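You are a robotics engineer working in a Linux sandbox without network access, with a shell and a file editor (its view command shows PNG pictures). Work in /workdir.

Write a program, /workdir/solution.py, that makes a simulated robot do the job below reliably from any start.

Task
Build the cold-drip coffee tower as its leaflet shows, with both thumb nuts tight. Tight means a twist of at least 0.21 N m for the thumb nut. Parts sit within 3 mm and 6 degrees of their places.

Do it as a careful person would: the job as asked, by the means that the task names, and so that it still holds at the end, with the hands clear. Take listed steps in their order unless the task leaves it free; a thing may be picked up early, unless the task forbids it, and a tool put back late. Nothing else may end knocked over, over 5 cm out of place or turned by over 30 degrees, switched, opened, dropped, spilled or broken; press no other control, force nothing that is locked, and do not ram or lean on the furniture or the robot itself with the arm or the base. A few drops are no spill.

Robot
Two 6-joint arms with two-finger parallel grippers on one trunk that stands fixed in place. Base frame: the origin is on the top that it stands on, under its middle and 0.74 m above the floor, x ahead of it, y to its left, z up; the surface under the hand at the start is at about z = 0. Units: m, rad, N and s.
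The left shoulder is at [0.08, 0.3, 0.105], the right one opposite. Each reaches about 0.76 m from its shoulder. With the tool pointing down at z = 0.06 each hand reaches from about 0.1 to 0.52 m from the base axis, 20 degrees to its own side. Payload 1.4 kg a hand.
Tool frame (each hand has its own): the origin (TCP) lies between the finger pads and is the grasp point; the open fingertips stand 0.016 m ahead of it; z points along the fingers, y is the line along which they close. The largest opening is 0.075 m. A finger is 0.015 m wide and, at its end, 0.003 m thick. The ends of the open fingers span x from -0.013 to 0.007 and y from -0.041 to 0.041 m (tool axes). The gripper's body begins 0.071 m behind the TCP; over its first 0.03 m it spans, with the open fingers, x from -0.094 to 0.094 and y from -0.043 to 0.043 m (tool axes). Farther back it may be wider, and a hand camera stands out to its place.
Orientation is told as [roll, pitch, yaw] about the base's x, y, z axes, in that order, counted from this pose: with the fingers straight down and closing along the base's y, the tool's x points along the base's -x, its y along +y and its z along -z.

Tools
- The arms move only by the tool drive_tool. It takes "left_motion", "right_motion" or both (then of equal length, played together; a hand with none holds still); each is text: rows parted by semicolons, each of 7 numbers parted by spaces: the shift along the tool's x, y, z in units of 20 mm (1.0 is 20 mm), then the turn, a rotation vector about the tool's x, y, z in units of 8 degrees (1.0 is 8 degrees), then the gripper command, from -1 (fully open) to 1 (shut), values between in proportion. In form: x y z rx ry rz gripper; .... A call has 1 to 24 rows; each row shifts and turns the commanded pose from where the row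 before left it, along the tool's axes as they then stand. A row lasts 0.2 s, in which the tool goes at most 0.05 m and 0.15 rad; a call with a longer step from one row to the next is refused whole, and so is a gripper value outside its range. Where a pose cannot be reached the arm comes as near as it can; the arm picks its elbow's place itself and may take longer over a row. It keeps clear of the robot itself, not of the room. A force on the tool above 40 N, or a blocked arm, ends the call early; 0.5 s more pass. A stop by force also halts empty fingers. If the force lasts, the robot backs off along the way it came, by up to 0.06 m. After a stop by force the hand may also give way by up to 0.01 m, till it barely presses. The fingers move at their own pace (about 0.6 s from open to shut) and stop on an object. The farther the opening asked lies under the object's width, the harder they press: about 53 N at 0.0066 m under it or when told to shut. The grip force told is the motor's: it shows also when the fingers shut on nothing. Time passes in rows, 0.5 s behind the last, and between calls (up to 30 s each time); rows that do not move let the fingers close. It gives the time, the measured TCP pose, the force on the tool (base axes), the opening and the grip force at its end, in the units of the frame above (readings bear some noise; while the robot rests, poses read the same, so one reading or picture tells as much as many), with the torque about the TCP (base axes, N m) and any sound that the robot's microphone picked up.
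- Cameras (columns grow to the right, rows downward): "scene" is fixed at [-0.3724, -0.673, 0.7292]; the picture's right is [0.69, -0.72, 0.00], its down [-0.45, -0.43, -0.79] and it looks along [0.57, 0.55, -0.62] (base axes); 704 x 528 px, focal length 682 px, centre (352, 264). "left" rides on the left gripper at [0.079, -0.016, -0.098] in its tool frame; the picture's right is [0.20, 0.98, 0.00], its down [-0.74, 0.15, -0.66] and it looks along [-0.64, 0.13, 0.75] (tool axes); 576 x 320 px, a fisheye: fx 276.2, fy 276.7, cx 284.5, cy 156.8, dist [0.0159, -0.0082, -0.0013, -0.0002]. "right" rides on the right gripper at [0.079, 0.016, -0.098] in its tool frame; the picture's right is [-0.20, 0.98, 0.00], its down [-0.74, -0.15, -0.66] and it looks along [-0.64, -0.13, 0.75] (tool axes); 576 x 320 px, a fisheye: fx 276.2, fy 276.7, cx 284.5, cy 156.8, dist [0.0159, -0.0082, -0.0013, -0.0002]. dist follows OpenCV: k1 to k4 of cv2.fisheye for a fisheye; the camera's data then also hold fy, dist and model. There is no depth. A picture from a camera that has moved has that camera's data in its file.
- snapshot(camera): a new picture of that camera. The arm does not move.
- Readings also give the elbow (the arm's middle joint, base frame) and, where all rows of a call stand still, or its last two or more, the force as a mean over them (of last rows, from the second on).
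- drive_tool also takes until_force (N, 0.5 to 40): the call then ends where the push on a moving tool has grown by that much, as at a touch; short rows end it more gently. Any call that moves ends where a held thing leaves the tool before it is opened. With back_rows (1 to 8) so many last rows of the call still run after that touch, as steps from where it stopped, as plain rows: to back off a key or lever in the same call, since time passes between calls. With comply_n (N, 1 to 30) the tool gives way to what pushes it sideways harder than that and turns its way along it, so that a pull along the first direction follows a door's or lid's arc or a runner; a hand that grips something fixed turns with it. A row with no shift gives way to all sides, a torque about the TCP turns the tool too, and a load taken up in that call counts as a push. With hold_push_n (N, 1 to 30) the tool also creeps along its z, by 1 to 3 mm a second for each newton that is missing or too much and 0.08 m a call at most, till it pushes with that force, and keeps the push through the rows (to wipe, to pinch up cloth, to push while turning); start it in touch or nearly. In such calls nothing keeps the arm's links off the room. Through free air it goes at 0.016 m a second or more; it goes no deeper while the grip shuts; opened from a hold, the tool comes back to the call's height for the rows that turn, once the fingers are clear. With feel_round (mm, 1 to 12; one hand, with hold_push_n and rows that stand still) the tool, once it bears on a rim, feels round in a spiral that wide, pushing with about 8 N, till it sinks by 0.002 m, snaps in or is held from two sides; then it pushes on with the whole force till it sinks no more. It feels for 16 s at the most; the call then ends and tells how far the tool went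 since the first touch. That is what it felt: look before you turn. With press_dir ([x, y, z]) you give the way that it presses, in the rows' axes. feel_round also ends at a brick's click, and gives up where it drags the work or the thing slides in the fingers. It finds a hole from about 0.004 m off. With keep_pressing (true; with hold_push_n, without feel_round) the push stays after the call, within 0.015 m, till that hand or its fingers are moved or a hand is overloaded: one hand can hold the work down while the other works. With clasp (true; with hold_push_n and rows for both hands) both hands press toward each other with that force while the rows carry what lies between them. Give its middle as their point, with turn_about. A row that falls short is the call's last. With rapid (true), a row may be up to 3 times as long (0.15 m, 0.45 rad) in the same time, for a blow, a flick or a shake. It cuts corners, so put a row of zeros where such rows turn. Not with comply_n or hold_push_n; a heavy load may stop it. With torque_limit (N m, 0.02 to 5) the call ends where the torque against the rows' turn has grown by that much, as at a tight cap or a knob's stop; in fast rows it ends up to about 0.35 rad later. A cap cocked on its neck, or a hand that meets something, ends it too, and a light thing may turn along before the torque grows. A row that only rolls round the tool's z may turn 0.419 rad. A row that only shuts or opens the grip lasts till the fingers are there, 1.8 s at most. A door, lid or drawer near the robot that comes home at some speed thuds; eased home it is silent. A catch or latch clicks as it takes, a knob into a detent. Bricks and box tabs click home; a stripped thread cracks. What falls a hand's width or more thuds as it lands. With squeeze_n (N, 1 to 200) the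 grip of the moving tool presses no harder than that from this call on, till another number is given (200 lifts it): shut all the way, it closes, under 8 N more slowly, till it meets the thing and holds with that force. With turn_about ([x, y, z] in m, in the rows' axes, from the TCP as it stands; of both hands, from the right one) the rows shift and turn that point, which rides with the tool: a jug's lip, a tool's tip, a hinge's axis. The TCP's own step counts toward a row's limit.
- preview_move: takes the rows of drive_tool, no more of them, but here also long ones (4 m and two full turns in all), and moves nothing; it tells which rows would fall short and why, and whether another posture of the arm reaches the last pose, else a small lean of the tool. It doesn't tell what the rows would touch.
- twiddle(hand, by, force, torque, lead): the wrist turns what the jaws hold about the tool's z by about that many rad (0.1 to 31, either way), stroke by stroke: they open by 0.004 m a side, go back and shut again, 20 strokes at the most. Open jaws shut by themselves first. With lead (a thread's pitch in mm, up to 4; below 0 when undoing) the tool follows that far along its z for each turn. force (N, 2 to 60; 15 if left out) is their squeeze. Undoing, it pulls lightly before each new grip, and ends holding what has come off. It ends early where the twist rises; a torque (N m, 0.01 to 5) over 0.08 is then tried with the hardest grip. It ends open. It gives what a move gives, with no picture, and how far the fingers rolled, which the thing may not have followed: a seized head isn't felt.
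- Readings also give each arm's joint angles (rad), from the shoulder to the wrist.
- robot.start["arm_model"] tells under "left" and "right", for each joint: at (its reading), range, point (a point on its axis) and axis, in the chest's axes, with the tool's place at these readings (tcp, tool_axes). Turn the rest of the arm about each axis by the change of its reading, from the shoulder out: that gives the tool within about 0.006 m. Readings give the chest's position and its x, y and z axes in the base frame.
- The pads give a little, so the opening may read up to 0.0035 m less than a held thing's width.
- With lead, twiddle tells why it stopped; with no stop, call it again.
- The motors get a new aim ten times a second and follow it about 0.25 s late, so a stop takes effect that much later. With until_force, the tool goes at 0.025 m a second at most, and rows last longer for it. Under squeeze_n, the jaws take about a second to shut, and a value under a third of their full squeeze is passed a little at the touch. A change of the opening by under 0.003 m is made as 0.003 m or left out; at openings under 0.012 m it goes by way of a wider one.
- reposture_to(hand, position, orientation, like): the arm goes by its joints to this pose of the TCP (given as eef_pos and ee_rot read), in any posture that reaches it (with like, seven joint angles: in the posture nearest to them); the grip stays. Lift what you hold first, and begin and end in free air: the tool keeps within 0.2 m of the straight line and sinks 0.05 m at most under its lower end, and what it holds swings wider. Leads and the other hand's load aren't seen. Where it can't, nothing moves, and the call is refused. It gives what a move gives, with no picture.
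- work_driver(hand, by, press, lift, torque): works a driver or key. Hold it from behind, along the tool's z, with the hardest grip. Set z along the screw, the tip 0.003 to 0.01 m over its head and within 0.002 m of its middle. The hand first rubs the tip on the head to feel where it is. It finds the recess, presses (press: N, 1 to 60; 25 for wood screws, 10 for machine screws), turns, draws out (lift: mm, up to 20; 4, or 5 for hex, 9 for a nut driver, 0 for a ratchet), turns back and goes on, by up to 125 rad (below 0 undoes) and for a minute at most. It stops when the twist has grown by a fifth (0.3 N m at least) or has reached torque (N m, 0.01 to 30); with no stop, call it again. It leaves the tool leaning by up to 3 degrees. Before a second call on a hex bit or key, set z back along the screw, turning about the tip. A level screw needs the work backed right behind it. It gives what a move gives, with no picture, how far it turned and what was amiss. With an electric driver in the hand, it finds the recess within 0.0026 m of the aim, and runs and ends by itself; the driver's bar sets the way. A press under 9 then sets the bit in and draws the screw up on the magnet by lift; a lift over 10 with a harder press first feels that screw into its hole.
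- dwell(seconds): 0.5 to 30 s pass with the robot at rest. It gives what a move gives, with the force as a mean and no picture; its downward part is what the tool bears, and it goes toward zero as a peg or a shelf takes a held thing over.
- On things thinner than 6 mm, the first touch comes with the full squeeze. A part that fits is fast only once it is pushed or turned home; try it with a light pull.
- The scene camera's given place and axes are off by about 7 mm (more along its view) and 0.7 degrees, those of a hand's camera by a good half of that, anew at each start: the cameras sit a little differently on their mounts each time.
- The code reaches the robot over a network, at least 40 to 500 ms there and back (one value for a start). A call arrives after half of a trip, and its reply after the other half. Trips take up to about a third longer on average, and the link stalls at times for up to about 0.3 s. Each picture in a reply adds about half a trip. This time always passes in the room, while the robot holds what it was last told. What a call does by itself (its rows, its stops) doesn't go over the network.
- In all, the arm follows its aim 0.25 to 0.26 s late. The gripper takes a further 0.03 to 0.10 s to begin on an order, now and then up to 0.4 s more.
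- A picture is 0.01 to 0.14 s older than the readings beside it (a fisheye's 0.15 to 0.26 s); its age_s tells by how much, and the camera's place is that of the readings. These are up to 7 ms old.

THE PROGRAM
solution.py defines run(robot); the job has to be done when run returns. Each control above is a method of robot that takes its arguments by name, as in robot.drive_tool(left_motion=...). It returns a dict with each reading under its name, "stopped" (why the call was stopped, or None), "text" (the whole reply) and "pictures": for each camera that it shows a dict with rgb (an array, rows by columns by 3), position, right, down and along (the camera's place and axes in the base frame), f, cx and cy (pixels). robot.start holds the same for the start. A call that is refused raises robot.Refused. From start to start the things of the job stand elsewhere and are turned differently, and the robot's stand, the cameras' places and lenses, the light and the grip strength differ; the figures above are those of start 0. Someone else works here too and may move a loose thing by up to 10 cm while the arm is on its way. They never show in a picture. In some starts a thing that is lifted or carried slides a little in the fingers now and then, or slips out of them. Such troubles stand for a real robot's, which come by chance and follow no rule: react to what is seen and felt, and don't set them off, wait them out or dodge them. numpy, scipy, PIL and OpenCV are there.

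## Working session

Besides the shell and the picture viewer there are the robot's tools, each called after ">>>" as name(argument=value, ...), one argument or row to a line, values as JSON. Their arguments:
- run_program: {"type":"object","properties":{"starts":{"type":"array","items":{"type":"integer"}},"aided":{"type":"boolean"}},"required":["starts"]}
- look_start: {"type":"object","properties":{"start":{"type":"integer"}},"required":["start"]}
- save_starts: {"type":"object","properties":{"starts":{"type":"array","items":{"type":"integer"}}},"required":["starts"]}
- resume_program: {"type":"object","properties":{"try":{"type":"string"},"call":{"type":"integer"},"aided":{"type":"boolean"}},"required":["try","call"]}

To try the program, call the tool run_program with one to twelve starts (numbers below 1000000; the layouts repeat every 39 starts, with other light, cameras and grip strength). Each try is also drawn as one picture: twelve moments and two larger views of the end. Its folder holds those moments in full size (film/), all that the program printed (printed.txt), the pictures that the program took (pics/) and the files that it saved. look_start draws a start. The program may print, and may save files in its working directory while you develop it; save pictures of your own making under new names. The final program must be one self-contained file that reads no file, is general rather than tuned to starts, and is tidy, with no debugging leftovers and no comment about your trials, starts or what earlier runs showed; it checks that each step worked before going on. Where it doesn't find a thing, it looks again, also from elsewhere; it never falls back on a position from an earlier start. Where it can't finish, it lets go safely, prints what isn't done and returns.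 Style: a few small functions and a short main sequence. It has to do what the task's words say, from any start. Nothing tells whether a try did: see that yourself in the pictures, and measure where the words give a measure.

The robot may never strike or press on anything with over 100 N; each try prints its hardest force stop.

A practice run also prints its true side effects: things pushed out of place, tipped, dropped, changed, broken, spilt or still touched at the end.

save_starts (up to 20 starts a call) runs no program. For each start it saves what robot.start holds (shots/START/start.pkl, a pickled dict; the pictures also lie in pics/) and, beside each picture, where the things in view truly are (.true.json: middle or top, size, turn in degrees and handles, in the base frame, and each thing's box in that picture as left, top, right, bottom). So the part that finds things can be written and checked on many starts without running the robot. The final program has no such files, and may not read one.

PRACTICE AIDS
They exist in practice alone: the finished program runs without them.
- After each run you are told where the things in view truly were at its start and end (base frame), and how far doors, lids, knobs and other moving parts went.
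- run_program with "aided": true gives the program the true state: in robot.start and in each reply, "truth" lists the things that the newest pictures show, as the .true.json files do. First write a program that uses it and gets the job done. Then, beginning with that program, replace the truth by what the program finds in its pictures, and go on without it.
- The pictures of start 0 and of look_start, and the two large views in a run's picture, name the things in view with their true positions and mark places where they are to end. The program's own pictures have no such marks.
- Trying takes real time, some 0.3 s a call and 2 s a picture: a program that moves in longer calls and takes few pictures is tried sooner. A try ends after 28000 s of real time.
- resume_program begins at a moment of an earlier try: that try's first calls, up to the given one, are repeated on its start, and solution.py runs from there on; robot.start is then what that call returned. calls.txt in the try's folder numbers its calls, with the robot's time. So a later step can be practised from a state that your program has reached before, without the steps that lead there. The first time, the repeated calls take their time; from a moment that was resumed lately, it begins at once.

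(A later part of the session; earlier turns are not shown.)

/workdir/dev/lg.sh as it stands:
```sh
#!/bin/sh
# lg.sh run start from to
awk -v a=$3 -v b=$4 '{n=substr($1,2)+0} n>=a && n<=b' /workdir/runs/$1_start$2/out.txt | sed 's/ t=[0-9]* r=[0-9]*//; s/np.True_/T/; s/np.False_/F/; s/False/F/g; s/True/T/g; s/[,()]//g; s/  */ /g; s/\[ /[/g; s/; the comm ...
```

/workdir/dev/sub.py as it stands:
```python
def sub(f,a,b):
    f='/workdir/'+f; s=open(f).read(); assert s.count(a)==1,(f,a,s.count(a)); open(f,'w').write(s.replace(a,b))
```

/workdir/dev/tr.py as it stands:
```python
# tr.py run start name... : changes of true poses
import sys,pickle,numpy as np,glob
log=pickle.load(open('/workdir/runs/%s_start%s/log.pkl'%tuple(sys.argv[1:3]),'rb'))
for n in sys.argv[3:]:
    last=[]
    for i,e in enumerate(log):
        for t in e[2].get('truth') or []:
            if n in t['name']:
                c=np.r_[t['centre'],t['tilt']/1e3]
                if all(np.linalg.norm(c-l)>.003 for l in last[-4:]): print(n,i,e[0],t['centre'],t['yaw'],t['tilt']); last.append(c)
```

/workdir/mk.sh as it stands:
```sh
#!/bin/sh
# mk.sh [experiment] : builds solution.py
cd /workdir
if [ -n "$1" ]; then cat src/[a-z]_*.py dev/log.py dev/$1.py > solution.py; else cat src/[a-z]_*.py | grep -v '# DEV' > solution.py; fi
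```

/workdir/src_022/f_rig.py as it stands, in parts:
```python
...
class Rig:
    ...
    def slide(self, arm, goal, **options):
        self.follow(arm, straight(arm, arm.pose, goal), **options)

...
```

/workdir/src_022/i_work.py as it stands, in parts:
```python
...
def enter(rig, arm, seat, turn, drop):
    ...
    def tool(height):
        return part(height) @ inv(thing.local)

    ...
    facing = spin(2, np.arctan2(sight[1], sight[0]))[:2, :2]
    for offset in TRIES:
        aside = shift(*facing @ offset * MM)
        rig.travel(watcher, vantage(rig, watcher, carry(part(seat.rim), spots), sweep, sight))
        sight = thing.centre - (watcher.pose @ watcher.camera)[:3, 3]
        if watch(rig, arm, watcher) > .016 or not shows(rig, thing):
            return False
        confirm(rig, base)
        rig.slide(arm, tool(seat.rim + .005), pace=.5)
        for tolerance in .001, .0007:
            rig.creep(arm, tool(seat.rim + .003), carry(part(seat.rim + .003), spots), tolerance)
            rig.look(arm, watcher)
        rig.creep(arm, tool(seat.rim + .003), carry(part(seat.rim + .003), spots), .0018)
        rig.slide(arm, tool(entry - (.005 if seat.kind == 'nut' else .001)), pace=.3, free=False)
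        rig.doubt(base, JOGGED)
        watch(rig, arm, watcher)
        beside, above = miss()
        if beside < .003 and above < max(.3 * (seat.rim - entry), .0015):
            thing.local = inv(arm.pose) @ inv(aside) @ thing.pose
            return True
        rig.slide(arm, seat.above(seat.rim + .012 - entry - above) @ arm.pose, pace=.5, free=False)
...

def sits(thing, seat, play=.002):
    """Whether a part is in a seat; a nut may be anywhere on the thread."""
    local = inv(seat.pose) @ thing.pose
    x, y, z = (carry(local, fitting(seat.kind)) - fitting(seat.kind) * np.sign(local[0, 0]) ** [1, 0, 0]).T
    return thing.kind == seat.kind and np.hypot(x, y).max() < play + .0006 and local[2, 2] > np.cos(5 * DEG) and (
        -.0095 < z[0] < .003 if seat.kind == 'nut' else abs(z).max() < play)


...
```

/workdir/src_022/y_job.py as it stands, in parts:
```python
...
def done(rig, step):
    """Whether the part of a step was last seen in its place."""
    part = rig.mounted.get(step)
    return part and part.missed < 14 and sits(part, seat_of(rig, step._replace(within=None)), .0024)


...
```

```bash
cd /workdir && export OMP_NUM_THREADS=1 OPENBLAS_NUM_THREADS=1 && python3 - <<'E'
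import sys; sys.path.insert(0,'dev')
from sub import sub
sub('src/i_work.py','''        rig.slide(arm, tool(seat.rim + .005), pace=.5)
''','''        rig.slide(arm, tool(seat.rim + .005), pace=.5)
        if (arm.pose - tool(seat.rim + .005))[2, 3] > .01:
            rig.slide(arm, tool(seat.rim + .035), pace=.5, free=False)
            return False
''')
sub('src/i_work.py','''def sits(thing, seat, play=.002):
    """Whether a part is in a seat; a nut may be anywhere on the thread."""''','''def sits(thing, seat, beside=.0026, above=.002):
    """Whether a part is in a seat; a nut may be anywhere on the thread."""''')
sub('src/i_work.py',"np.hypot(x, y).max() < play + .0006 and","np.hypot(x, y).max() < beside and")
sub('src/i_work.py',"abs(z).max() < play)","abs(z).max() < above)")
sub('src/y_job.py',"within=None)), .0024)","within=None)), .003, .005)")
E
cat src/c_arm.py
```

```text
# ---------------------------------------------------------------- the arms

OPEN, SHUT = .075, .004
# How far each joint trails its command, unloaded and for each N m; the links' weights and their places.
DRAG = np.array([[7, 3, 5, 11, 11.5, 14.5], [0, 2.3, 2.3, 4.5, 12, 0]]) * 1e-3
WEIGHTS = [(0, 0, 0, 0), (9.8, 0, 0, .13), (8.8, -.06, 0, .13), (4.4, -.04, 0, .06), (3.9, 0, 0, .03), (6.9, .005, 0, .08)]
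# How far an arm may truly be from its readings: joint offsets, backlash, sag, a slowly changing
# rest, the shift and turn of its stand, and those of the camera on its mount.
SPREAD = np.r_[.02, .02, .03, .04, .04, .04, [.003] * 6, 1e-5, .03, .03, .06, .1, .3,
               [.001] * 6, [.003] * 3, .015, .02, 1e-5, [.003] * 3, [.005] * 3]
WOBBLE, STAND, MOUNT = slice(18, 24), slice(24, 30), slice(30, 36)


class Arm:
    """One arm: its readings, its last command, and what is known of its friction and errors."""

    def __init__(self, name, start):
        self.name, self.side = name, SIDES[name]
        self.plan = shift(.06, .3 * self.side, .105)
        self.errors, self.held, self.opening, self.aim = np.zeros(len(SPREAD)), None, OPEN, None
        self.leads, self.way, self.gains, self.grasp = np.zeros((2, 6)), np.zeros(6), np.ones(3, np.float32), None
        self.read(start)
        picture = start['pictures'][name]
        camera = shift(*picture['position'])
        camera[:3, :3] = Rotation.from_matrix(np.c_[picture['right'], picture['down'], picture['along']]).as_matrix()
        self.mount = inv(self.pose) @ camera

    def read(self, reply):
        told = shift(*reply[self.name + '_eef_pos'])
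        told[:3, :3] = Rotation.from_euler('xyz', reply[self.name + '_ee_rot']).as_matrix()
        self.reading = solve(self.plan, told @ DOWN)
        self.aim = self.reading if self.aim is None else self.aim
        self.width = reply[self.name + '_gripper_width']
        self.force, self.torque = reply[self.name + '_force'], reply[self.name + '_wrist_torque']
        self.correct()

    def error_map(self, q, lead):
        """The joints' errors for a unit of each of the arm's error terms."""
        motion = twists(self.plan, q)
        centre = carry(frames(self.plan, q)[-1], np.array([[-.04, 0, -.1]]))[0]
        weight = -(motion[2] + np.cross(motion[3:].T, centre)[:, 2])
        return np.hstack([np.eye(6), np.diag(-np.tanh(lead / .004)), np.diag(weight), np.eye(6)])

    def correct(self):
        """Works out the true joint angles and tool pose from the readings."""
        self.map = self.error_map(self.reading, self.aim - self.reading)
        self.q = self.reading + self.map @ self.errors[:WOBBLE.stop]
        self.stand = self.plan @ nudge(self.errors[STAND])
        self.pose = frames(self.stand, self.q)[-1]

    @property
    def camera(self):
        """The camera's pose in the tool frame."""
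        return self.mount @ nudge(self.errors[MOUNT])

    def slack(self, q):
        """How far true joint angles are inside their useful ranges; -1 where there are none."""
        bend, q = q[..., 2], q - self.errors[:6]
        out = .02 + .264 * np.sin(q[..., 1]) + .252 * np.sin(q[..., 1] + bend - .24) + .074 * np.sin(q[..., 1:4].sum(-1))
        return np.nan_to_num(np.min([np.minimum(q - LOW, HIGH - q).min(-1), bend - .5, 2.75 - bend, 4 * out - .15], 0), nan=-1)

    def within_reach(self, path):
        """A joint path as far as the arm can follow it."""
        slack = self.slack(path)
        return path[:max(2, np.argmin(np.r_[slack > min(.02, slack[0] - .02), False]))]

    def drag(self, q):
        """The lead that the command needs to move each joint down, and up."""
        chain, motion = frames(self.plan, q), twists(self.plan, q)
        moments = [weight * carry(frame, np.array([place]))[0] for frame, (weight, *place) in zip(chain, WEIGHTS)]
        beyond = np.cumsum(np.c_[moments, np.array(WEIGHTS)[:, 0]][::-1], 0)[::-1]
        load = motion[2] * beyond[:, 3] + np.cross(motion[3:].T, beyond[:, :3])[:, 2]
        return np.outer([-1, 1], DRAG[0] + DRAG[1] * abs(load)) + self.leads

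    def command(self, q, lead):
        """The command that holds the joints at true angles with this lead."""
        return np.clip(q + lead - self.error_map(q, lead) @ self.errors[:WOBBLE.stop], LOW + .025, HIGH - .025)

    def aims(self, path):
        """The commands that take the joints along a true path in spite of their friction."""
        lead, last, out = self.aim - self.reading, self.q, []
        for q in path:
            moving = np.clip(lead + 10 * (q - last), *self.drag(q))
            lead, self.way = np.where(abs(q - last) > 1e-5, moving, lead), np.where(abs(q - last) > 1e-5, np.sign(q - last), self.way)
            out.append(self.command(q, lead))
            last = q
        return out

    def spaced(self, aims):
        """These commands, with more between them wherever a step is too long for a row."""
        out = [self.aim]
        for aim in aims:
            step = step_of(inv(frames(self.plan, out[-1])[-1]) @ frames(self.plan, aim)[-1])
            out.extend(np.linspace(out[-1], aim, 2 + int(max(norm(step[:3]) / .047, norm(step[3:]) / .14)))[1:])
        return out[1:]

    def learn(self, moved, gain):
        """Takes the friction that the joints showed in the last free move into the next ones."""
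        surprise = self.aim - self.reading - self.drag(self.q)
        self.leads += gain * np.clip(surprise, -.012, .012) * (moved & (np.outer([-1, 1], self.way) > 0))

    def rows(self, aims):
        """The text of drive_tool for these commands."""
        poses = frames(self.plan, np.array([self.aim] + list(aims)))[-1]
        steps = step_of(inv(poses[:-1]) @ poses[1:]) / np.repeat([.02, 8 * DEG], 3)
        return '; '.join(' '.join('%.6f' % value for value in [*step, 1 - 2 * self.opening / OPEN]) for step in steps)

    def things(self, q=None, opening=None):
        """The arm's gripper and links as things in the way."""
        chain = frames(self.stand, self.q if q is None else q)
        gripper = Thing('hand', chain[-1], hand(self.side, round((opening or self.width) / MM)))
        return [gripper] + [Thing('link', chain[joint] @ pose, [solid]) for joint, pose, solid in LIMBS]


def paced(path, pace=1.):
    """Samples a dense joint path at the rate of rows, easing in and out."""
    poses = frames(shift(), path)[-1]
    steps = step_of(inv(poses[:-1]) @ poses[1:])
    cost = np.max([norm(steps[:, :3], axis=1) / .04, norm(steps[:, 3:], axis=1) / .11,
                   abs(np.diff(path, axis=0)).max(1) / .16], 0)
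    along = np.r_[0, np.cumsum(cost / pace + 1e-9)]
    beat = np.arange(int(along[-1]) + 4)
    speed = np.minimum(np.minimum((beat + 1) / 3, ((len(beat) - beat) / 4) ** 2), 1)
    marks = np.cumsum(speed) / speed.sum() * along[-1]
    return np.stack([np.interp(marks, along, joint) for joint in path.T], 1)


def between(a, b, gap=.03):
    return np.linspace(a, b, 2 + int(abs(b - a).max() / gap))


def straight(arm, start, end, gap=.004):
    """The joint path of a straight move of the tool."""
    step = step_of(inv(start) @ end)
    count = 2 + int(max(norm(step[:3]), .1 * norm(step[3:])) / gap)
    return solve(arm.stand, np.array([start @ nudge(step * part) for part in np.linspace(0, 1, count)]))


# ---------------------------------------------------------------- keeping clear

class Space:
    """Tells how much room an arm has to spare, with its fingers at any of some openings and with a load.

    The margins that it keeps shrink with the caution, from 1 down to 0.
    """
    FAR, BERTH = .025, .055

    def __init__(self, arm, things, openings, load=(), caution=1.):
        self.arm, self.solids, self.floor, self.caution = arm, [], min(.01, arm.slack(arm.q) - .02), caution
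        self.count = 1 + len(things)
        for number, thing in enumerate(things, 1):
            berth = self.BERTH * (thing.kind in ('hand', 'link'))
            for solid in thing.solids:
                points = carry(thing.pose, solid.points)
                self.solids.append((number, solid, inv(thing.pose), berth, points.min(0) - self.FAR - berth, points.max(0) + self.FAR + berth))
        points = np.vstack([solid.points for opening in openings for solid in hand(arm.side, round(opening / MM))] + list(load))
        margins = np.minimum(.001 + .06 * np.hypot(points[:, 0], points[:, 2] - .012), .007)
        cells = np.where(margins < .003, .002, np.where(margins < .006, .007, .011))[:, None]
        chosen = np.unique(np.c_[(points / cells).round(), cells], axis=0, return_index=True)[1]
        self.points, self.margins = points[chosen], margins[chosen] * (.3 + .7 * caution)
        self.balls = [(joint, carry(pose, np.linspace([0, 0, 0], [0, 0, solid.high + solid.low], 2 + int(solid.high / .035))),
                       solid.radius + .005 * caution) for joint, pose, solid in LIMBS]

    def gaps(self, points, margins):
        """The least distance of each set of points from the table and from each thing, less the points' margins."""
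        flat, size, reach = points.reshape(-1, 3), points.shape[1], margins.max()
        columns, least = flat.T.copy(), np.full((self.count, len(points)), self.FAR)
        lowest, highest = columns.min(1) - reach, columns.max(1) + reach
        least[0] = np.minimum(least[0], (points[..., 2] - margins).min(1))
        for number, solid, into, berth, low, high in self.solids:
            if (lowest < high).all() and (highest > low).all():
                near = np.flatnonzero(((columns > low[:, None] - reach) & (columns < high[:, None] + reach)).all(0))
                np.minimum.at(least[number], near // size, solid.distance(carry(into, flat[near])) - berth - margins[near % size])
        return least

    def rooms(self, q):
        """For each posture: the room from the table, from each thing, from the upper arm and from the arm's foot."""
        out = np.full((len(q), self.count + 2), -1.)
        able = np.flatnonzero(self.arm.slack(q) > self.floor)
        for part in (able[i:i + 40] for i in range(0, len(able), 40)):
            chain = frames(self.arm.stand, q[part])
            points = carry(chain[-1], self.points)
            links = [self.gaps(carry(chain[joint], centres), np.full(len(centres), radius)) for joint, centres, radius in self.balls]
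            x, y, z = np.moveaxis(carry(inv(chain[1]), points[:, ::5]), -1, 0)
            own = np.sqrt(x ** 2 + y ** 2 + (z - np.clip(z, -.02, .27)) ** 2).min(1) - .062 - .006 * self.caution
            foot = norm(points[:, ::5] - [.06, .3 * self.arm.side, .04], axis=-1).min(1) - .105 - .01 * self.caution
            out[part] = np.vstack([np.min([self.gaps(points, self.margins)] + links, 0), own, foot]).T
        return out

    def __call__(self, q):
        return self.rooms(np.reshape(q, (-1, 6))).min(1).reshape(np.shape(q)[:-1])


def route(space, start, goal, rng):
    """Corners of a clear joint path, by growing a tree from either end.

    The room has to widen with the distance from the ends, but ever more slowly while no path is found.
    Being too near one thing at an end gives no leave to touch another.
    """
    ends, widening = np.array([start, goal]), .05
    rooms = space.rooms(ends)
    rooms = np.minimum(rooms, np.clip(rooms.min(1, keepdims=True), 0, .003)) - .001

    def clear(a, b):
        path = between(a, b, .025)
        need = np.minimum((rooms + widening * abs(path[:, None] - ends).max(-1, keepdims=True)).min(1), .012)
        return all((space.rooms(path[i::4]) >= need[i::4]).all() for i in range(min(4, len(path))))

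    def branch(tree, q):
        node = min(tree, key=lambda node: norm(node[-1] - q))
        return node + [q] if clear(node[-1], q) else None

    trees = [[[start]], [[goal]]]
    path = [start, goal] if clear(start, goal) else None
    for attempt in range(1500):
        if path:
            break
        grown, other, widening = trees[attempt % 2], trees[1 - attempt % 2], .05 / (1 + (attempt / 500) ** 3)
        node = grown[rng.integers(len(grown))][-1]
        lifted = solve(space.arm.stand, shift(*rng.normal([0, 0, .07], .04)) @ frames(space.arm.stand, node)[-1])
        q = lifted if attempt % 3 == 0 else node + rng.normal([0, -.2, -.2, 0, 0, 0], .3) * rng.uniform(.1, 1.5)
        limb = space(q) > .1 * widening and branch(grown, q)
        if limb:
            grown.append(limb)
            rest = branch(other, q)
            path = rest and (limb + rest[-2::-1])[::1 - 2 * (attempt % 2)]
    if not path:
        raise Trouble('no clear way for the %s arm' % space.arm.name)
    corners = [0]
    while corners[-1] < len(path) - 1:
        corners.append(next(j for j in range(len(path) - 1, 0, -1) if j == corners[-1] + 1 or clear(path[corners[-1]], path[j])))
    return [path[i] for i in corners]
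```

```bash
cd /workdir && dev/lg.sh 022 212 570 592 230 | grep -v "grip\|creep 0"; python3 dev/tr.py 022 212 base | tail; python3 dev/tr.py 022 199 base | head -8;  python3 dev/tr.py 022 219 base | head; python3 dev/tr.py 022 217 base | head
```

```text
[573] look l nut 74/0.71 err[-3.4 -3.6 0.5] tilt 0.4/0 | at [-74.9 -0.2 208.6] lean [-0.2 -0.4] | base 2/0.28 err[-2.6 -4.8 -0.2] tilt 0.6/0 yaw 34.2/35.0
[573] STROKE 85 free z 208.58 w 0.0415 0.0 F [-4.0 4.0 -5.2] M 0.03 before: nut [0.144 -0.092 0.225] 83.0 base [0.206 -0.049 0.12] 35.0 0 TW 
[574] slide miss [1.3 0.3 0.3] F [2.2 5.8 -5.5]
[575] look l nut 81/0.60 err[-3.6 -3.9 0.5] tilt 0.4/0 | at [-75. -0.3 208.5] lean [-0.2 -0.4] | base 16/0.57 err[-2.9 -5.1 -0.2] tilt 0.5/0 yaw 34.1/35.0
[576] creep 1 miss [[0.5 0.3 0.2]]
[580] look l nut 66/0.57 err[-3.9 -3.7 0.2] tilt 1.7/2 | at [-75. -0.2 208.2] lean [-0.1 -0.4] | base 2/0.54 err[-3.6 -4.1 -0.2] tilt 1.9/2 yaw 34.1/34.0
[580] STROKE 85 free z 208.23 w 0.0415 0.2 F [-4.0 3.7 -4.4] M 0.05 before: nut [0.138 -0.089 0.224] -7.0 base [0.203 -0.048 0.12] 34.0 2 TW 
[581] slide miss [-1.5 -0.1 0.1] F [1.4 4.7 -5.1]
[582] look l nut 78/0.34 err[0.6 -6.9 1.8] tilt 1.8/3 | at [-75.2 -0.3 208.2] lean [-0.1 -0.4] | base 22/0.54 err[-1. -4.4 0.7] tilt 2.1/3 yaw 34.4/34.0
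[586] look l nut 77/0.57 err[-4.5 -3.9 0.5] tilt 3.2/3 | at [-75.2 -0.3 207.9] lean [-0.1 -0.5] | base 0/0.00 err[-3.6 -3. 0.7] tilt 3.5/3 yaw 34.1/34.0
[586] STROKE 85 free z 207.85 w 0.0415 0.0 F [-3.2 4.8 -4.8] M 0.04 before: nut [0.133 -0.086 0.222] -95.0 base [0.2 -0.047 0.119] 34.0 3 TW 
[587] slide miss [0.1 0.1 0.9] F [2.3 6.3 -5.3]
[588] look l nut 79/0.60 err[-4.3 -3.9 0.6] tilt 3.3/3 | at [-75.1 -0.3 207.8] lean [-0.1 -0.4] | base 20/0.73 err[-3.2 -3.9 0.7] tilt 3.6/3 yaw 33.7/34.0
[592] look l nut 77/0.69 err[-4.8 -4.1 0. ] tilt 3.6/3 | at [-75.1 -0.3 207.6] lean [-0.1 -0.4] | base 0/0.00 err[-3.5 -4. 0.7] tilt 3.9/3 yaw 34.0/34.0
[592] STROKE 85 free z 207.56 w 0.0415 0.0 F [-3.4 4.9 -5.2] M 0.07 before: nut [0.133 -0.086 0.222] 174.0 base [0.2 -0.047 0.119] 34.0 3 TW 
base 0 start [0.207, -0.05, 0.12] 35.0 0
base 579 drive_tool [0.203, -0.048, 0.12] 34.0 2
base 581 drive_tool [0.2, -0.047, 0.119] 34.0 3
base 0 start [0.432, -0.162, 0.12] -23.0 0
base 978 drive_tool [0.435, -0.159, 0.12] -24.0 3
base 1061 snapshot [0.438, -0.158, 0.12] -24.0 3
base 1109 drive_tool [0.435, -0.16, 0.12] -24.0 0
base 0 start [0.457, -0.159, 0.118] -11.0 2
base 769 drive_tool [0.455, -0.162, 0.118] -14.0 1
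base 0 start [0.153, 0.072, 0.116] 76.0 8
base 869 drive_tool [0.15, 0.073, 0.117] 76.0 8
```

```bash
cd /workdir && export OMP_NUM_THREADS=1 OPENBLAS_NUM_THREADS=1 && cat dev/x19.py | head; sed -n 1,60p dev/fake.py | cut -c1-220; ./mk.sh full && (python3 dev/fake.py 4 x19 2>&1 | tail -3 & python3 dev/fake.py 23 x19 2>&1 | tail -3; wait)
```

```text
CAP[0]=3600
real_finish=finish
def finish(rig):
    review(rig)
    for step in STEPS:
        if step.within:
            try: centre(rig,rig.one(step.within),rig.mounted[step])
            except Trouble as trouble:
                print('Setback at the %s: %s.' % (step.within, trouble))
                for arm in rig.arms: back_off(rig,arm)
# kinematic stand-in for the robot, to test programs offline (no vision: fit is stubbed)
import sys; sys.path.insert(0,'/workdir/dev')
from plantest import *
from scipy.spatial.transform import Rotation
class Fake:
    class Refused(Exception): pass
    def __init__(s,start):
        s.start=dict(start); s.r={k:v for k,v in start.items() if k!='pictures'}; s.r['clock']=0; s.T={}; s.plan={h:S.shift(.06,.3*k,.105) for h,k in S.SIDES.items()}; s.width=lambda h:0
        for h in s.plan:
            T=S.shift(*start[h+'_eef_pos']); T[:3,:3]=Rotation.from_euler('xyz',start[h+'_ee_rot']).as_matrix(); s.T[h]=T@S.DOWN
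        s.q={h:S.solve(s.plan[h],s.T[h]) for h in s.T}; s.rng=np.random.default_rng(1)
    def drive_tool(s,**k):
        for h in s.T:
            if h+'_motion' not in k: continue
            rows=np.array([r.split() for r in k[h+'_motion'].split(';')],float); assert len(rows)<=24
            d=np.array([7,14,16,14,14,14])*1e-3*(1+.1*s.rng.normal(size=6))
            for r in rows:
                st=r[:6]*np.repeat([.02,8*S.DEG],3)
                assert S.norm(st[:3])<=.05 and S.norm(st[3:])<=.15,'ROW TOO LONG'
                s.T[h]=s.T[h]@S.nudge(st); a=S.solve(s.plan[h],s.T[h]); assert np.isfinite(a).all(); s.q[h]=np.clip(s.q[h],a-d,a+d)
            T=S.frames(s.plan[h],s.q[h])[-1]
            s.r[h+'_eef_pos']=T[:3,3].tolist(); s.r[h+'_ee_rot']=Rotation.from_matrix((T@S.DOWN)[:3,:3]).as_euler('xyz').tolist(); w=(1-rows[-1,6])/2*.075; s.r[h+'_gripper_width']=w if w>1e-4 else s.width(h)
        s.r['clock']+=.2*len(rows)+.8
        return dict(s.r,stopped='torque' if 'torque_limit' in k and s.tight() else None,text='')
    def reposture_to(s,hand,**k): s.T[hand]=S.frames(s.plan[hand],s.q[hand])[-1]; return dict(s.r,stopped=None,text='')
    def snapshot(s,camera): s.r['clock']+=.4; return dict(pictures={camera:s.start['pictures'][camera]},text='',stopped=None)
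def faked(n):
    import os; os.makedirs('/tmp/fk',exist_ok=True); os.chdir('/tmp/fk')
    rig=setup(n); F=Fake(rig.robot.start); S.L=rig.robot=S.Logged(F); S.say=S.L.say; S.cv2.imwrite=lambda *a:0; S.fit=lambda v,t,s,a,c,r:(c,{x:(200,.7,.7) for x in t})
    take=S.take
    def tk(rig,g,*a): F.width=lambda h:g.width-.001; return take(rig,g,*a)
    S.take=tk; stroke=S.stroke
    def st(rig,arm,nut,*a):
        F.width=lambda h:.026; F.tight=lambda:nut.local[2,3]<.2052; r=stroke(rig,arm,nut,*a); nut.local[2,3]=max(.205,nut.local[2,3]-.001); return .5 if a[1] and F.tight() else r
    S.stroke=st; S.trace()
    for a in rig.arms: rig.follow(a,S.between(a.q,a.q-[0,0,.65,0,0,0])); rig.grip(a,.004)
    return rig
if __name__=='__main__':
    rig=faked(int(sys.argv[1])); S.Rig.__init__=lambda self,robot:vars(self).update(vars(rig)); S.take_stock=lambda r:None
    if len(sys.argv)>2: exec(open("/workdir/dev/%s.py"%sys.argv[2]).read(),S.__dict__)
    S.final(S.L); print(S.L.clock,time.time()-S.L.t0,len(S.L.log))
The tower is built.
1262.5999999999992 55.12065601348877 753
Setback at the strainer: no clear way for the right arm.
The tower is built.
1279.1999999999975 72.86310267448425 749
```

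```bash
cd /workdir && ./mk.sh full && cp -r src src_023 && du -sh runs | tail -1; df -h /workdir | tail -1
```

```text
16G	runs
/dev/vda        252G   18G   64G  23% /
```

>>> run_program(
  starts=[238,257,236,270,254,268,271,247,245,265,248],
  aided=true,
)

```text
start 238: the program ran to its end; ended at 2196 s after 1321 calls; force stops 0; side effects: none; picture: runs/023_start238/film.png
truly, at the start (base frame, m): tower base middle [0.432, -0.162, 0.12], turned -23.0 degrees; coffee carafe middle [0.231, -0.135, 0.043], turned 9.0 degrees; spacer tube middle [0.235, -0.28, 0.05], turned -90.0 degrees; spacer tube middle [0.3, -0.28, 0.05], turned -90.0 degrees; spacer tube middle [0.235, -0.34, 0.05], turned -90.0 degrees; spacer tube middle [0.3, -0.34, 0.05], turned -90.0 degrees; tower shelf middle [0.192, 0.111, 0.015], turned 94.0 degrees; tower shelf middle [0.32, 0.15, 0.015], turned -90.0 degrees; grounds cylinder middle [0.171, -0.042, 0.037], turned -99.0 degrees; coffee strainer middle [0.462, 0.246, 0.033], turned -144.0 degrees; water flask middle [0.559, -0.475, 0.029], turned -93.0 degrees; flask lid middle [0.265, -0.504, 0.025], turned -133.0 degrees; thumb nut middle [0.199, -0.382, 0.017], turned 149.0 degrees; thumb nut middle [0.41, -0.406, 0.017], turned -45.0 degrees; blue work board middle [0.335, -0.11, 0.016], turned -90.0 degrees; coffee tower leaflet middle [0.603, 0.17, 0.133], turned -90.0 degrees
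truly, at the end (base frame, m): tower base middle [0.432, -0.161, 0.12], turned -24.0 degrees; coffee carafe middle [0.431, -0.162, 0.069], turned 5.0 degrees; spacer tube middle [0.363, -0.132, 0.076], turned -24.0 degrees; spacer tube middle [0.5, -0.192, 0.076], turned 21.0 degrees; spacer tube middle [0.501, -0.192, 0.166], turned -16.0 degrees; spacer tube middle [0.364, -0.132, 0.166], turned 31.0 degrees; tower shelf middle [0.431, -0.162, 0.121], turned -24.0 degrees; tower shelf middle [0.432, -0.162, 0.211], turned 156.0 degrees; grounds cylinder middle [0.432, -0.161, 0.137], turned -154.0 degrees; coffee strainer middle [0.432, -0.162, 0.153], turned -82.0 degrees; water flask middle [0.433, -0.162, 0.234], turned 12.0 degrees; flask lid middle [0.433, -0.162, 0.281], turned -119.0 degrees; thumb nut middle [0.501, -0.192, 0.223], turned 129.0 degrees; thumb nut middle [0.363, -0.131, 0.223], turned -54.0 degrees
Setback at the strainer: the strainer did not go in.
Setback at the nut: the hand does not get to the nut.
Setback at the flask: the flask did not go in.
The tower is built.

start 257: the program ran to its end; ended at 1881 s after 1079 calls; force stops 0; side effects: none; picture: runs/023_start257/film.png
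truly, at the start (base frame, m): tower base middle [0.262, -0.135, 0.12], turned -92.0 degrees; coffee carafe middle [0.42, 0.025, 0.043], turned -119.0 degrees; spacer tube middle [0.235, -0.28, 0.05], turned -90.0 degrees; spacer tube middle [0.3, -0.28, 0.05], turned -90.0 degrees; spacer tube middle [0.235, -0.34, 0.05], turned -90.0 degrees; spacer tube middle [0.3, -0.34, 0.05], turned -90.0 degrees; tower shelf middle [0.205, 0.077, 0.015], turned 99.0 degrees; tower shelf middle [0.32, 0.15, 0.015], turned -90.0 degrees; grounds cylinder middle [0.385, 0.372, 0.027], turned -179.0 degrees; coffee strainer middle [0.314, 0.303, 0.033], turned -106.0 degrees; water flask middle [0.4, -0.125, 0.05], turned 156.0 degrees; flask lid middle [0.162, -0.458, 0.023], turned -20.0 degrees; thumb nut middle [0.243, -0.47, 0.017], turned 25.0 degrees; thumb nut middle [0.43, -0.505, 0.017], turned -172.0 degrees; blue work board middle [0.335, -0.11, 0.016], turned -90.0 degrees; coffee tower leaflet middle [0.603, 0.17, 0.133], turned -90.0 degrees
truly, at the end (base frame, m): tower base middle [0.262, -0.134, 0.12], turned -92.0 degrees; coffee carafe middle [0.26, -0.135, 0.069], turned -15.0 degrees; spacer tube middle [0.265, -0.06, 0.166], turned -105.0 degrees; spacer tube middle [0.265, -0.059, 0.076], turned -131.0 degrees; spacer tube middle [0.258, -0.209, 0.166], turned -10.0 degrees; spacer tube middle [0.259, -0.209, 0.076], turned -118.0 degrees; tower shelf middle [0.261, -0.134, 0.121], turned 88.0 degrees; tower shelf middle [0.261, -0.134, 0.211], turned -93.0 degrees; grounds cylinder middle [0.26, -0.133, 0.137], turned 86.0 degrees; coffee strainer middle [0.261, -0.134, 0.153], turned 106.0 degrees; water flask middle [0.262, -0.135, 0.234],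 turned 105.0 degrees; flask lid middle [0.261, -0.135, 0.281], turned 165.0 degrees; thumb nut middle [0.259, -0.209, 0.223], turned 126.0 degrees; thumb nut middle [0.265, -0.059, 0.223], turned -169.0 degrees
The tower is built.

start 236: the program ran to its end; ended at 1840 s after 1051 calls; force stops 0; side effects: none; picture: runs/023_start236/film.png
truly, at the start (base frame, m): tower base middle [0.258, -0.079, 0.12], turned 57.0 degrees; coffee carafe middle [0.454, -0.044, 0.043], turned -154.0 degrees; spacer tube middle [0.235, -0.28, 0.05], turned -90.0 degrees; spacer tube middle [0.3, -0.28, 0.05], turned -90.0 degrees; spacer tube middle [0.235, -0.34, 0.05], turned -90.0 degrees; spacer tube middle [0.3, -0.34, 0.05], turned -90.0 degrees; tower shelf middle [0.175, 0.185, 0.015], turned 96.0 degrees; tower shelf middle [0.32, 0.15, 0.015], turned -90.0 degrees; grounds cylinder middle [0.437, 0.091, 0.037], turned -176.0 degrees; coffee strainer middle [0.41, 0.308, 0.033], turned 46.0 degrees; water flask middle [0.307, -0.227, 0.039], turned -112.0 degrees; flask lid middle [0.248, -0.479, 0.025], turned 84.0 degrees; thumb nut middle [0.437, -0.13, 0.017], turned 27.0 degrees; thumb nut middle [0.426, -0.487, 0.017], turned 6.0 degrees; blue work board middle [0.335, -0.11, 0.016], turned -90.0 degrees; coffee tower leaflet middle [0.603, 0.17, 0.133], turned -90.0 degrees
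truly, at the end (base frame, m): tower base middle [0.257, -0.078, 0.12], turned 56.0 degrees; coffee carafe middle [0.256, -0.078, 0.069], turned 71.0 degrees; spacer tube middle [0.215, -0.14, 0.076], turned -80.0 degrees; spacer tube middle [0.3, -0.017, 0.076], turned -78.0 degrees; spacer tube middle [0.3, -0.016, 0.166], turned 10.0 degrees; spacer tube middle [0.215, -0.14, 0.166], turned -72.0 degrees; tower shelf middle [0.257, -0.078, 0.121], turned 56.0 degrees; tower shelf middle [0.257, -0.078, 0.211], turned -124.0 degrees; grounds cylinder middle [0.256, -0.078, 0.137], turned 76.0 degrees; coffee strainer middle [0.256, -0.078, 0.153], turned -69.0 degrees; water flask middle [0.257, -0.076, 0.234], turned -48.0 degrees; flask lid middle [0.256, -0.077, 0.281], turned 142.0 degrees; thumb nut middle [0.299, -0.016, 0.223], turned 57.0 degrees; thumb nut middle [0.215, -0.14, 0.223], turned 59.0 degrees
The tower is built.

start 270: the program ran to its end; ended at 2434 s after 1278 calls; force stops 0; side effects: none; picture: runs/023_start270/film.png
truly, at the start (base frame, m): tower base middle [0.224, 0.194, 0.12], turned 0.0 degrees; coffee carafe middle [0.342, 0.558, 0.043], turned 3.0 degrees; spacer tube middle [0.195, -0.028, 0.05], turned -92.0 degrees; spacer tube middle [0.26, -0.03, 0.05], turned -92.0 degrees; spacer tube middle [0.193, -0.088, 0.05], turned -92.0 degrees; spacer tube middle [0.258, -0.09, 0.05], turned -92.0 degrees; tower shelf middle [0.162, 0.481, 0.015], turned 112.0 degrees; tower shelf middle [0.409, 0.121, 0.015], turned -86.0 degrees; grounds cylinder middle [0.34, 0.299, 0.037], turned -23.0 degrees; coffee strainer middle [0.215, 0.307, 0.033], turned 120.0 degrees; water flask middle [0.487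, -0.076, 0.035], turned -117.0 degrees; flask lid middle [0.3, -0.172, 0.025], turned -72.0 degrees; thumb nut middle [0.443, -0.148, 0.017], turned -138.0 degrees; thumb nut middle [0.43, -0.205, 0.017], turned -163.0 degrees; blue work board middle [0.301, 0.139, 0.016], turned -92.0 degrees; coffee tower leaflet middle [0.597, 0.465, 0.133], turned -91.0 degrees
truly, at the end (base frame, m): tower base middle [0.223, 0.195, 0.12], turned -1.0 degrees; coffee carafe middle [0.222, 0.196, 0.069], turned 138.0 degrees; spacer tube middle [0.298, 0.194, 0.166], turned -41.0 degrees; spacer tube middle [0.147, 0.197, 0.166], turned -88.0 degrees; spacer tube middle [0.298, 0.194, 0.076], turned -58.0 degrees; spacer tube middle [0.148, 0.197, 0.076], turned -58.0 degrees; tower shelf middle [0.223, 0.195, 0.211], turned -1.0 degrees; tower shelf middle [0.223, 0.196, 0.121], turned -1.0 degrees; grounds cylinder middle [0.223, 0.195, 0.137], turned -126.0 degrees; coffee strainer middle [0.224, 0.195, 0.153], turned 120.0 degrees; water flask middle [0.222, 0.194, 0.234], turned -26.0 degrees; flask lid middle [0.222, 0.194, 0.281], turned -89.0 degrees; thumb nut middle [0.148, 0.197, 0.223], turned -180.0 degrees; thumb nut middle [0.298, 0.194, 0.223], turned 169.0 degrees
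Setback at the grounds: the grounds does not sit right.
Setback at the shelf: stopped in row 7 (left hand): the held thing left the tool; the commanded pose is now the measured one.
Setback at the nut: the nut is not where it was.
The tower is built.

start 254: the program ran to its end; ended at 1795 s after 1068 calls; force stops 0; side effects: none; picture: runs/023_start254/film.png
truly, at the start (base frame, m): tower base middle [0.281, 0.124, 0.12], turned -79.0 degrees; coffee carafe middle [0.432, 0.238, 0.043], turned -172.0 degrees; spacer tube middle [0.231, -0.083, 0.05], turned -90.0 degrees; spacer tube middle [0.296, -0.084, 0.05], turned -90.0 degrees; spacer tube middle [0.231, -0.143, 0.05], turned -90.0 degrees; spacer tube middle [0.296, -0.144, 0.05], turned -90.0 degrees; tower shelf middle [0.217, 0.347, 0.015], turned -90.0 degrees; tower shelf middle [0.317, 0.346, 0.015], turned -90.0 degrees; grounds cylinder middle [0.28, 0.486, 0.037], turned -22.0 degrees; coffee strainer middle [0.455, 0.475, 0.033], turned -126.0 degrees; water flask middle [0.488, 0.078, 0.05], turned -43.0 degrees; flask lid middle [0.361, -0.031, 0.025], turned 86.0 degrees; thumb nut middle [0.304, -0.308, 0.017], turned -93.0 degrees; thumb nut middle [0.159, -0.151, 0.012], turned 80.0 degrees; coffee tower leaflet middle [0.603, 0.37, 0.133], turned -90.0 degrees; blue work board middle [0.331, 0.086, 0.016], turned -90.0 degrees
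truly, at the end (base frame, m): tower base middle [0.281, 0.125, 0.12], turned -79.0 degrees; coffee carafe middle [0.281, 0.123, 0.069], turned -29.0 degrees; spacer tube middle [0.267, 0.198, 0.076], turned -34.0 degrees; spacer tube middle [0.267, 0.198, 0.166], turned -61.0 degrees; spacer tube middle [0.296, 0.051, 0.076], turned -56.0 degrees; spacer tube middle [0.295, 0.051, 0.166], turned -51.0 degrees; tower shelf middle [0.281, 0.125, 0.211], turned 101.0 degrees; tower shelf middle [0.281, 0.125, 0.121], turned -80.0 degrees; grounds cylinder middle [0.281, 0.125, 0.137], turned -152.0 degrees; coffee strainer middle [0.281, 0.125, 0.153], turned 165.0 degrees; water flask middle [0.282, 0.124, 0.234], turned -18.0 degrees; flask lid middle [0.282, 0.124, 0.281], turned 58.0 degrees; thumb nut middle [0.295, 0.051, 0.223], turned -136.0 degrees; thumb nut middle [0.267, 0.198, 0.223], turned -180.0 degrees
Not done: flask.

start 268: the program ran to its end; ended at 1701 s after 1012 calls; force stops 0; side effects: none; picture: runs/023_start268/film.png
truly, at the start (base frame, m): tower base middle [0.299, 0.136, 0.12], turned -90.0 degrees; coffee carafe middle [0.337, 0.288, 0.043], turned 98.0 degrees; spacer tube middle [0.234, -0.034, 0.05], turned -90.0 degrees; spacer tube middle [0.299, -0.034, 0.05], turned -90.0 degrees; spacer tube middle [0.233, -0.094, 0.05], turned -90.0 degrees; spacer tube middle [0.298, -0.094, 0.05], turned -90.0 degrees; tower shelf middle [0.165, 0.398, 0.014], turned -91.0 degrees; tower shelf middle [0.284, 0.432, 0.015], turned 82.0 degrees; grounds cylinder middle [0.424, 0.112, 0.037], turned -157.0 degrees; coffee strainer middle [0.453, 0.38, 0.033], turned -78.0 degrees; water flask middle [0.488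, -0.216, 0.05], turned -101.0 degrees; flask lid middle [0.172, 0.014, 0.025], turned 144.0 degrees; thumb nut middle [0.389, -0.194, 0.017], turned 37.0 degrees; thumb nut middle [0.506, 0.021, 0.012], turned 95.0 degrees; blue work board middle [0.334, 0.136, 0.016], turned -90.0 degrees; coffee tower leaflet middle [0.603, 0.47, 0.133], turned -90.0 degrees
truly, at the end (base frame, m): tower base middle [0.3, 0.136, 0.12], turned -91.0 degrees; coffee carafe middle [0.298, 0.136, 0.069], turned 120.0 degrees; spacer tube middle [0.301, 0.21, 0.076], turned -41.0 degrees; spacer tube middle [0.3, 0.211, 0.166], turned -109.0 degrees; spacer tube middle [0.298, 0.061, 0.076], turned -16.0 degrees; spacer tube middle [0.298, 0.061, 0.166], turned -95.0 degrees; tower shelf middle [0.299, 0.136, 0.121], turned 89.0 degrees; tower shelf middle [0.299, 0.136, 0.211], turned -91.0 degrees; grounds cylinder middle [0.299, 0.136, 0.137], turned -151.0 degrees; coffee strainer middle [0.299, 0.136, 0.153], turned 162.0 degrees; water flask middle [0.298, 0.135, 0.234], turned -105.0 degrees; thumb nut middle [0.301, 0.211, 0.223], turned 37.0 degrees; coffee tower leaflet middle [0.603, 0.47, 0.133], turned -90.0 degrees
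Setback at the lid: a pose was out of reach.
The tower is built.

start 271: the program ran to its end; ended at 2064 s after 1164 calls; force stops 0; side effects: none; picture: runs/023_start271/film.png
truly, at the start (base frame, m): tower base middle [0.201, -0.095, 0.12], turned -47.0 degrees; coffee carafe middle [0.397, -0.093, 0.043], turned -35.0 degrees; spacer tube middle [0.235, -0.28, 0.05], turned -90.0 degrees; spacer tube middle [0.3, -0.28, 0.05], turned -90.0 degrees; spacer tube middle [0.235, -0.34, 0.05], turned -90.0 degrees; spacer tube middle [0.3, -0.34, 0.05], turned -90.0 degrees; tower shelf middle [0.193, 0.215, 0.015], turned 79.0 degrees; tower shelf middle [0.32, 0.15, 0.015], turned -90.0 degrees; grounds cylinder middle [0.305, 0.287, 0.037], turned 76.0 degrees; coffee strainer middle [0.471, 0.085, 0.033], turned -179.0 degrees; water flask middle [0.434, -0.376, 0.05], turned -135.0 degrees; flask lid middle [0.449, -0.212, 0.025], turned 155.0 degrees; thumb nut middle [0.341, -0.427, 0.017], turned -20.0 degrees; thumb nut middle [0.162, -0.456, 0.012], turned -105.0 degrees; blue work board middle [0.335, -0.11, 0.016], turned -90.0 degrees; coffee tower leaflet middle [0.603, 0.17, 0.133], turned -90.0 degrees
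truly, at the end (base frame, m): tower base middle [0.199, -0.095, 0.12], turned -48.0 degrees; coffee carafe middle [0.199, -0.095, 0.069], turned -120.0 degrees; spacer tube middle [0.148, -0.039, 0.166], turned 26.0 degrees; spacer tube middle [0.149, -0.039, 0.076], turned -35.0 degrees; spacer tube middle [0.249, -0.15, 0.166], turned 8.0 degrees; spacer tube middle [0.25, -0.151, 0.076], turned -4.0 degrees; tower shelf middle [0.199, -0.095, 0.211], turned 132.0 degrees; tower shelf middle [0.199, -0.094, 0.121], turned 132.0 degrees; grounds cylinder middle [0.2, -0.095, 0.137], turned -28.0 degrees; coffee strainer middle [0.201, -0.095, 0.153], turned 124.0 degrees; water flask middle [0.2, -0.095, 0.234], turned -30.0 degrees; flask lid middle [0.2, -0.095, 0.281], turned 132.0 degrees; thumb nut middle [0.25, -0.15, 0.223], turned -3.0 degrees; thumb nut middle [0.149, -0.039, 0.223], turned 106.0 degrees
Setback at the shelf: the shelf is not where it was.
Setback at the shelf: a pose was out of reach.
Setback at the nut: the flask is not where it was.
Setback at the lid: no clear way for the right arm.
The tower is built.

start 247: the program ran to its end; ended at 1930 s after 1087 calls; force stops 0; side effects: none; picture: runs/023_start247/film.png
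truly, at the start (base frame, m): tower base middle [0.255, -0.086, 0.12], turned -173.0 degrees; coffee carafe middle [0.442, 0.07, 0.043], turned -114.0 degrees; spacer tube middle [0.235, -0.28, 0.05], turned -90.0 degrees; spacer tube middle [0.3, -0.28, 0.05], turned -90.0 degrees; spacer tube middle [0.235, -0.34, 0.05], turned -90.0 degrees; spacer tube middle [0.3, -0.34, 0.05], turned -90.0 degrees; tower shelf middle [0.168, 0.128, 0.015], turned 68.0 degrees; tower shelf middle [0.32, 0.15, 0.015], turned -90.0 degrees; grounds cylinder middle [0.433, 0.234, 0.037], turned -77.0 degrees; coffee strainer middle [0.4, 0.336, 0.029], turned 69.0 degrees; water flask middle [0.402, -0.409, 0.05], turned -138.0 degrees; flask lid middle [0.486, -0.191, 0.025], turned -160.0 degrees; thumb nut middle [0.233, -0.499, 0.017], turned 52.0 degrees; thumb nut middle [0.467, -0.493, 0.017], turned -136.0 degrees; blue work board middle [0.335, -0.11, 0.016], turned -90.0 degrees; coffee tower leaflet middle [0.603, 0.17, 0.133], turned -90.0 degrees
truly, at the end (base frame, m): tower base middle [0.255, -0.086, 0.12], turned -173.0 degrees; coffee carafe middle [0.254, -0.086, 0.069], turned -58.0 degrees; spacer tube middle [0.18, -0.096, 0.166], turned -77.0 degrees; spacer tube middle [0.33, -0.077, 0.076], turned -111.0 degrees; spacer tube middle [0.33, -0.077, 0.166], turned -14.0 degrees; spacer tube middle [0.181, -0.096, 0.076], turned -63.0 degrees; tower shelf middle [0.254, -0.086, 0.121], turned 7.0 degrees; tower shelf middle [0.255, -0.087, 0.211], turned -173.0 degrees; grounds cylinder middle [0.253, -0.086, 0.137], turned -174.0 degrees; coffee strainer middle [0.254, -0.087, 0.153], turned -63.0 degrees; water flask middle [0.255, -0.087, 0.234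], turned -28.0 degrees; flask lid middle [0.254, -0.087, 0.281], turned -127.0 degrees; thumb nut middle [0.329, -0.077, 0.223], turned 86.0 degrees; thumb nut middle [0.18, -0.096, 0.223], turned -112.0 degrees
Setback at the carafe: the carafe is not where it was.
The tower is built.

start 245: the program ran to its end; ended at 1760 s after 1086 calls; force stops 0; side effects: none; picture: runs/023_start245/film.png
truly, at the start (base frame, m): tower base middle [0.228, 0.108, 0.12], turned -82.0 degrees; coffee carafe middle [0.494, 0.066, 0.04], turned -134.0 degrees; spacer tube middle [0.213, -0.068, 0.05], turned -91.0 degrees; spacer tube middle [0.278, -0.069, 0.05], turned -91.0 degrees; spacer tube middle [0.212, -0.128, 0.05], turned -91.0 degrees; spacer tube middle [0.277, -0.129, 0.05], turned -91.0 degrees; tower shelf middle [0.174, 0.433, 0.015], turned -102.0 degrees; tower shelf middle [0.314, 0.395, 0.015], turned 85.0 degrees; grounds cylinder middle [0.448, 0.284, 0.037], turned -5.0 degrees; coffee strainer middle [0.339, 0.202, 0.033], turned 11.0 degrees; water flask middle [0.393, -0.09, 0.051], turned -91.0 degrees; flask lid middle [0.445, -0.184, 0.025], turned 161.0 degrees; thumb nut middle [0.164, -0.076, 0.017], turned -80.0 degrees; thumb nut middle [0.335, -0.068, 0.017], turned -13.0 degrees; coffee tower leaflet middle [0.603, 0.37, 0.133], turned -90.0 degrees; blue work board middle [0.316, 0.101, 0.016], turned -91.0 degrees
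truly, at the end (base frame, m): tower base middle [0.227, 0.109, 0.12], turned -83.0 degrees; coffee carafe middle [0.226, 0.108, 0.069], turned -126.0 degrees; spacer tube middle [0.237, 0.034, 0.076], turned -109.0 degrees; spacer tube middle [0.218, 0.182, 0.166], turned -129.0 degrees; spacer tube middle [0.236, 0.034, 0.166], turned -145.0 degrees; spacer tube middle [0.218, 0.183, 0.076], turned -161.0 degrees; tower shelf middle [0.227, 0.109, 0.121], turned 98.0 degrees; tower shelf middle [0.227, 0.109, 0.211], turned -82.0 degrees; grounds cylinder middle [0.227, 0.109, 0.137], turned -82.0 degrees; coffee strainer middle [0.226, 0.108, 0.153], turned 35.0 degrees; water flask middle [0.228, 0.108, 0.234], turned -67.0 degrees; flask lid middle [0.227, 0.109, 0.281], turned -168.0 degrees; thumb nut middle [0.218, 0.183, 0.223], turned -37.0 degrees; thumb nut middle [0.237, 0.034, 0.223], turned -97.0 degrees
The tower is built.

start 265: the program ran to its end; ended at 2489 s after 1243 calls; force stops 0; side effects: none; picture: runs/023_start265/film.png
truly, at the start (base frame, m): tower base middle [0.167, -0.092, 0.12], turned 118.0 degrees; coffee carafe middle [0.37, -0.087, 0.043], turned -76.0 degrees; spacer tube middle [0.214, -0.298, 0.05], turned -92.0 degrees; spacer tube middle [0.279, -0.3, 0.05], turned -92.0 degrees; spacer tube middle [0.212, -0.358, 0.05], turned -92.0 degrees; spacer tube middle [0.277, -0.36, 0.05], turned -92.0 degrees; tower shelf middle [0.188, 0.139, 0.015], turned 48.0 degrees; tower shelf middle [0.366, 0.299, 0.015], turned 5.0 degrees; grounds cylinder middle [0.481, -0.192, 0.037], turned 30.0 degrees; coffee strainer middle [0.391, 0.19, 0.033], turned -19.0 degrees; water flask middle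 [0.308, -0.205, 0.05], turned 88.0 degrees; flask lid middle [0.383, -0.39, 0.025], turned -80.0 degrees; thumb nut middle [0.24, -0.476, 0.017], turned -8.0 degrees; thumb nut middle [0.456, -0.282, 0.017], turned 131.0 degrees; blue work board middle [0.319, -0.131, 0.016], turned -92.0 degrees; coffee tower leaflet middle [0.603, 0.17, 0.133], turned -90.0 degrees
truly, at the end (base frame, m): tower base middle [0.167, -0.09, 0.12], turned 117.0 degrees; coffee carafe middle [0.166, -0.09, 0.069], turned -180.0 degrees; spacer tube middle [0.2, -0.156, 0.166], turned -29.0 degrees; spacer tube middle [0.201, -0.157, 0.076], turned -127.0 degrees; spacer tube middle [0.133, -0.023, 0.166], turned 38.0 degrees; spacer tube middle [0.133, -0.023, 0.076], turned 53.0 degrees; tower shelf middle [0.167, -0.089, 0.121], turned -63.0 degrees; tower shelf middle [0.166, -0.09, 0.211], turned -63.0 degrees; grounds cylinder middle [0.165, -0.089, 0.137], turned 51.0 degrees; coffee strainer middle [0.167, -0.09, 0.153], turned -44.0 degrees; water flask middle [0.168, -0.09, 0.234], turned 69.0 degrees; flask lid middle [0.167, -0.09, 0.281], turned 42.0 degrees; thumb nut middle [0.201, -0.157, 0.223], turned 127.0 degrees; thumb nut middle [0.133, -0.023, 0.223], turned 123.0 degrees
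Setback at the shelf: no clear way for the right arm.
Setback at the shelf: no clear way for the right arm.
Setback at the shelf: no clear way for the right arm.
Setback at the shelf: no clear way for the right arm.
Setback at the tube: the tube did not go in.
Setback at the tube: the tube did not go in.
The tower is built.

start 248: the program ran to its end; ended at 2045 s after 1119 calls; force stops 0; side effects: none; picture: runs/023_start248/film.png
truly, at the start (base frame, m): tower base middle [0.273, -0.043, 0.12], turned 174.0 degrees; coffee carafe middle [0.448, -0.01, 0.043], turned -58.0 degrees; spacer tube middle [0.235, -0.28, 0.05], turned -90.0 degrees; spacer tube middle [0.3, -0.28, 0.05], turned -90.0 degrees; spacer tube middle [0.235, -0.34, 0.05], turned -90.0 degrees; spacer tube middle [0.3, -0.34, 0.05], turned -90.0 degrees; tower shelf middle [0.165, 0.209, 0.014], turned -87.0 degrees; tower shelf middle [0.32, 0.15, 0.015], turned -90.0 degrees; grounds cylinder middle [0.419, 0.308, 0.037], turned -163.0 degrees; coffee strainer middle [0.461, 0.085, 0.033], turned 91.0 degrees; water flask middle [0.442, -0.182, 0.05], turned -99.0 degrees; flask lid middle [0.355, -0.417, 0.025], turned -30.0 degrees; thumb nut middle [0.471, -0.474, 0.017], turned 151.0 degrees; thumb nut middle [0.177, -0.157, 0.017], turned -71.0 degrees; blue work board middle [0.335, -0.11, 0.016], turned -90.0 degrees; coffee tower leaflet middle [0.603, 0.17, 0.133], turned -90.0 degrees
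truly, at the end (base frame, m): tower base middle [0.273, -0.043, 0.12], turned 174.0 degrees; coffee carafe middle [0.272, -0.043, 0.069], turned -26.0 degrees; spacer tube middle [0.199, -0.035, 0.076], turned -10.0 degrees; spacer tube middle [0.348, -0.05, 0.076], turned -103.0 degrees; spacer tube middle [0.348, -0.051, 0.166], turned -4.0 degrees; spacer tube middle [0.198, -0.035, 0.166], turned 15.0 degrees; tower shelf middle [0.273, -0.043, 0.121], turned -6.0 degrees; tower shelf middle [0.273, -0.043, 0.211], turned -6.0 degrees; grounds cylinder middle [0.274, -0.042, 0.137], turned 29.0 degrees; coffee strainer middle [0.275, -0.042, 0.153], turned 92.0 degrees; water flask middle [0.273, -0.044, 0.234], turned -41.0 degrees; flask lid middle [0.274, -0.043, 0.281], turned 126.0 degrees; thumb nut middle [0.199, -0.035, 0.223], turned -147.0 degrees; thumb nut middle [0.348, -0.051, 0.223], turned -32.0 degrees
Setback at the grounds: stopped in row 6 (left hand): the held thing left the tool; the commanded pose is now the measured one.
Setback at the nut: stopped in row 6 (right hand): the held thing left the tool; the commanded pose is now the measured one.
The tower is built.
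```

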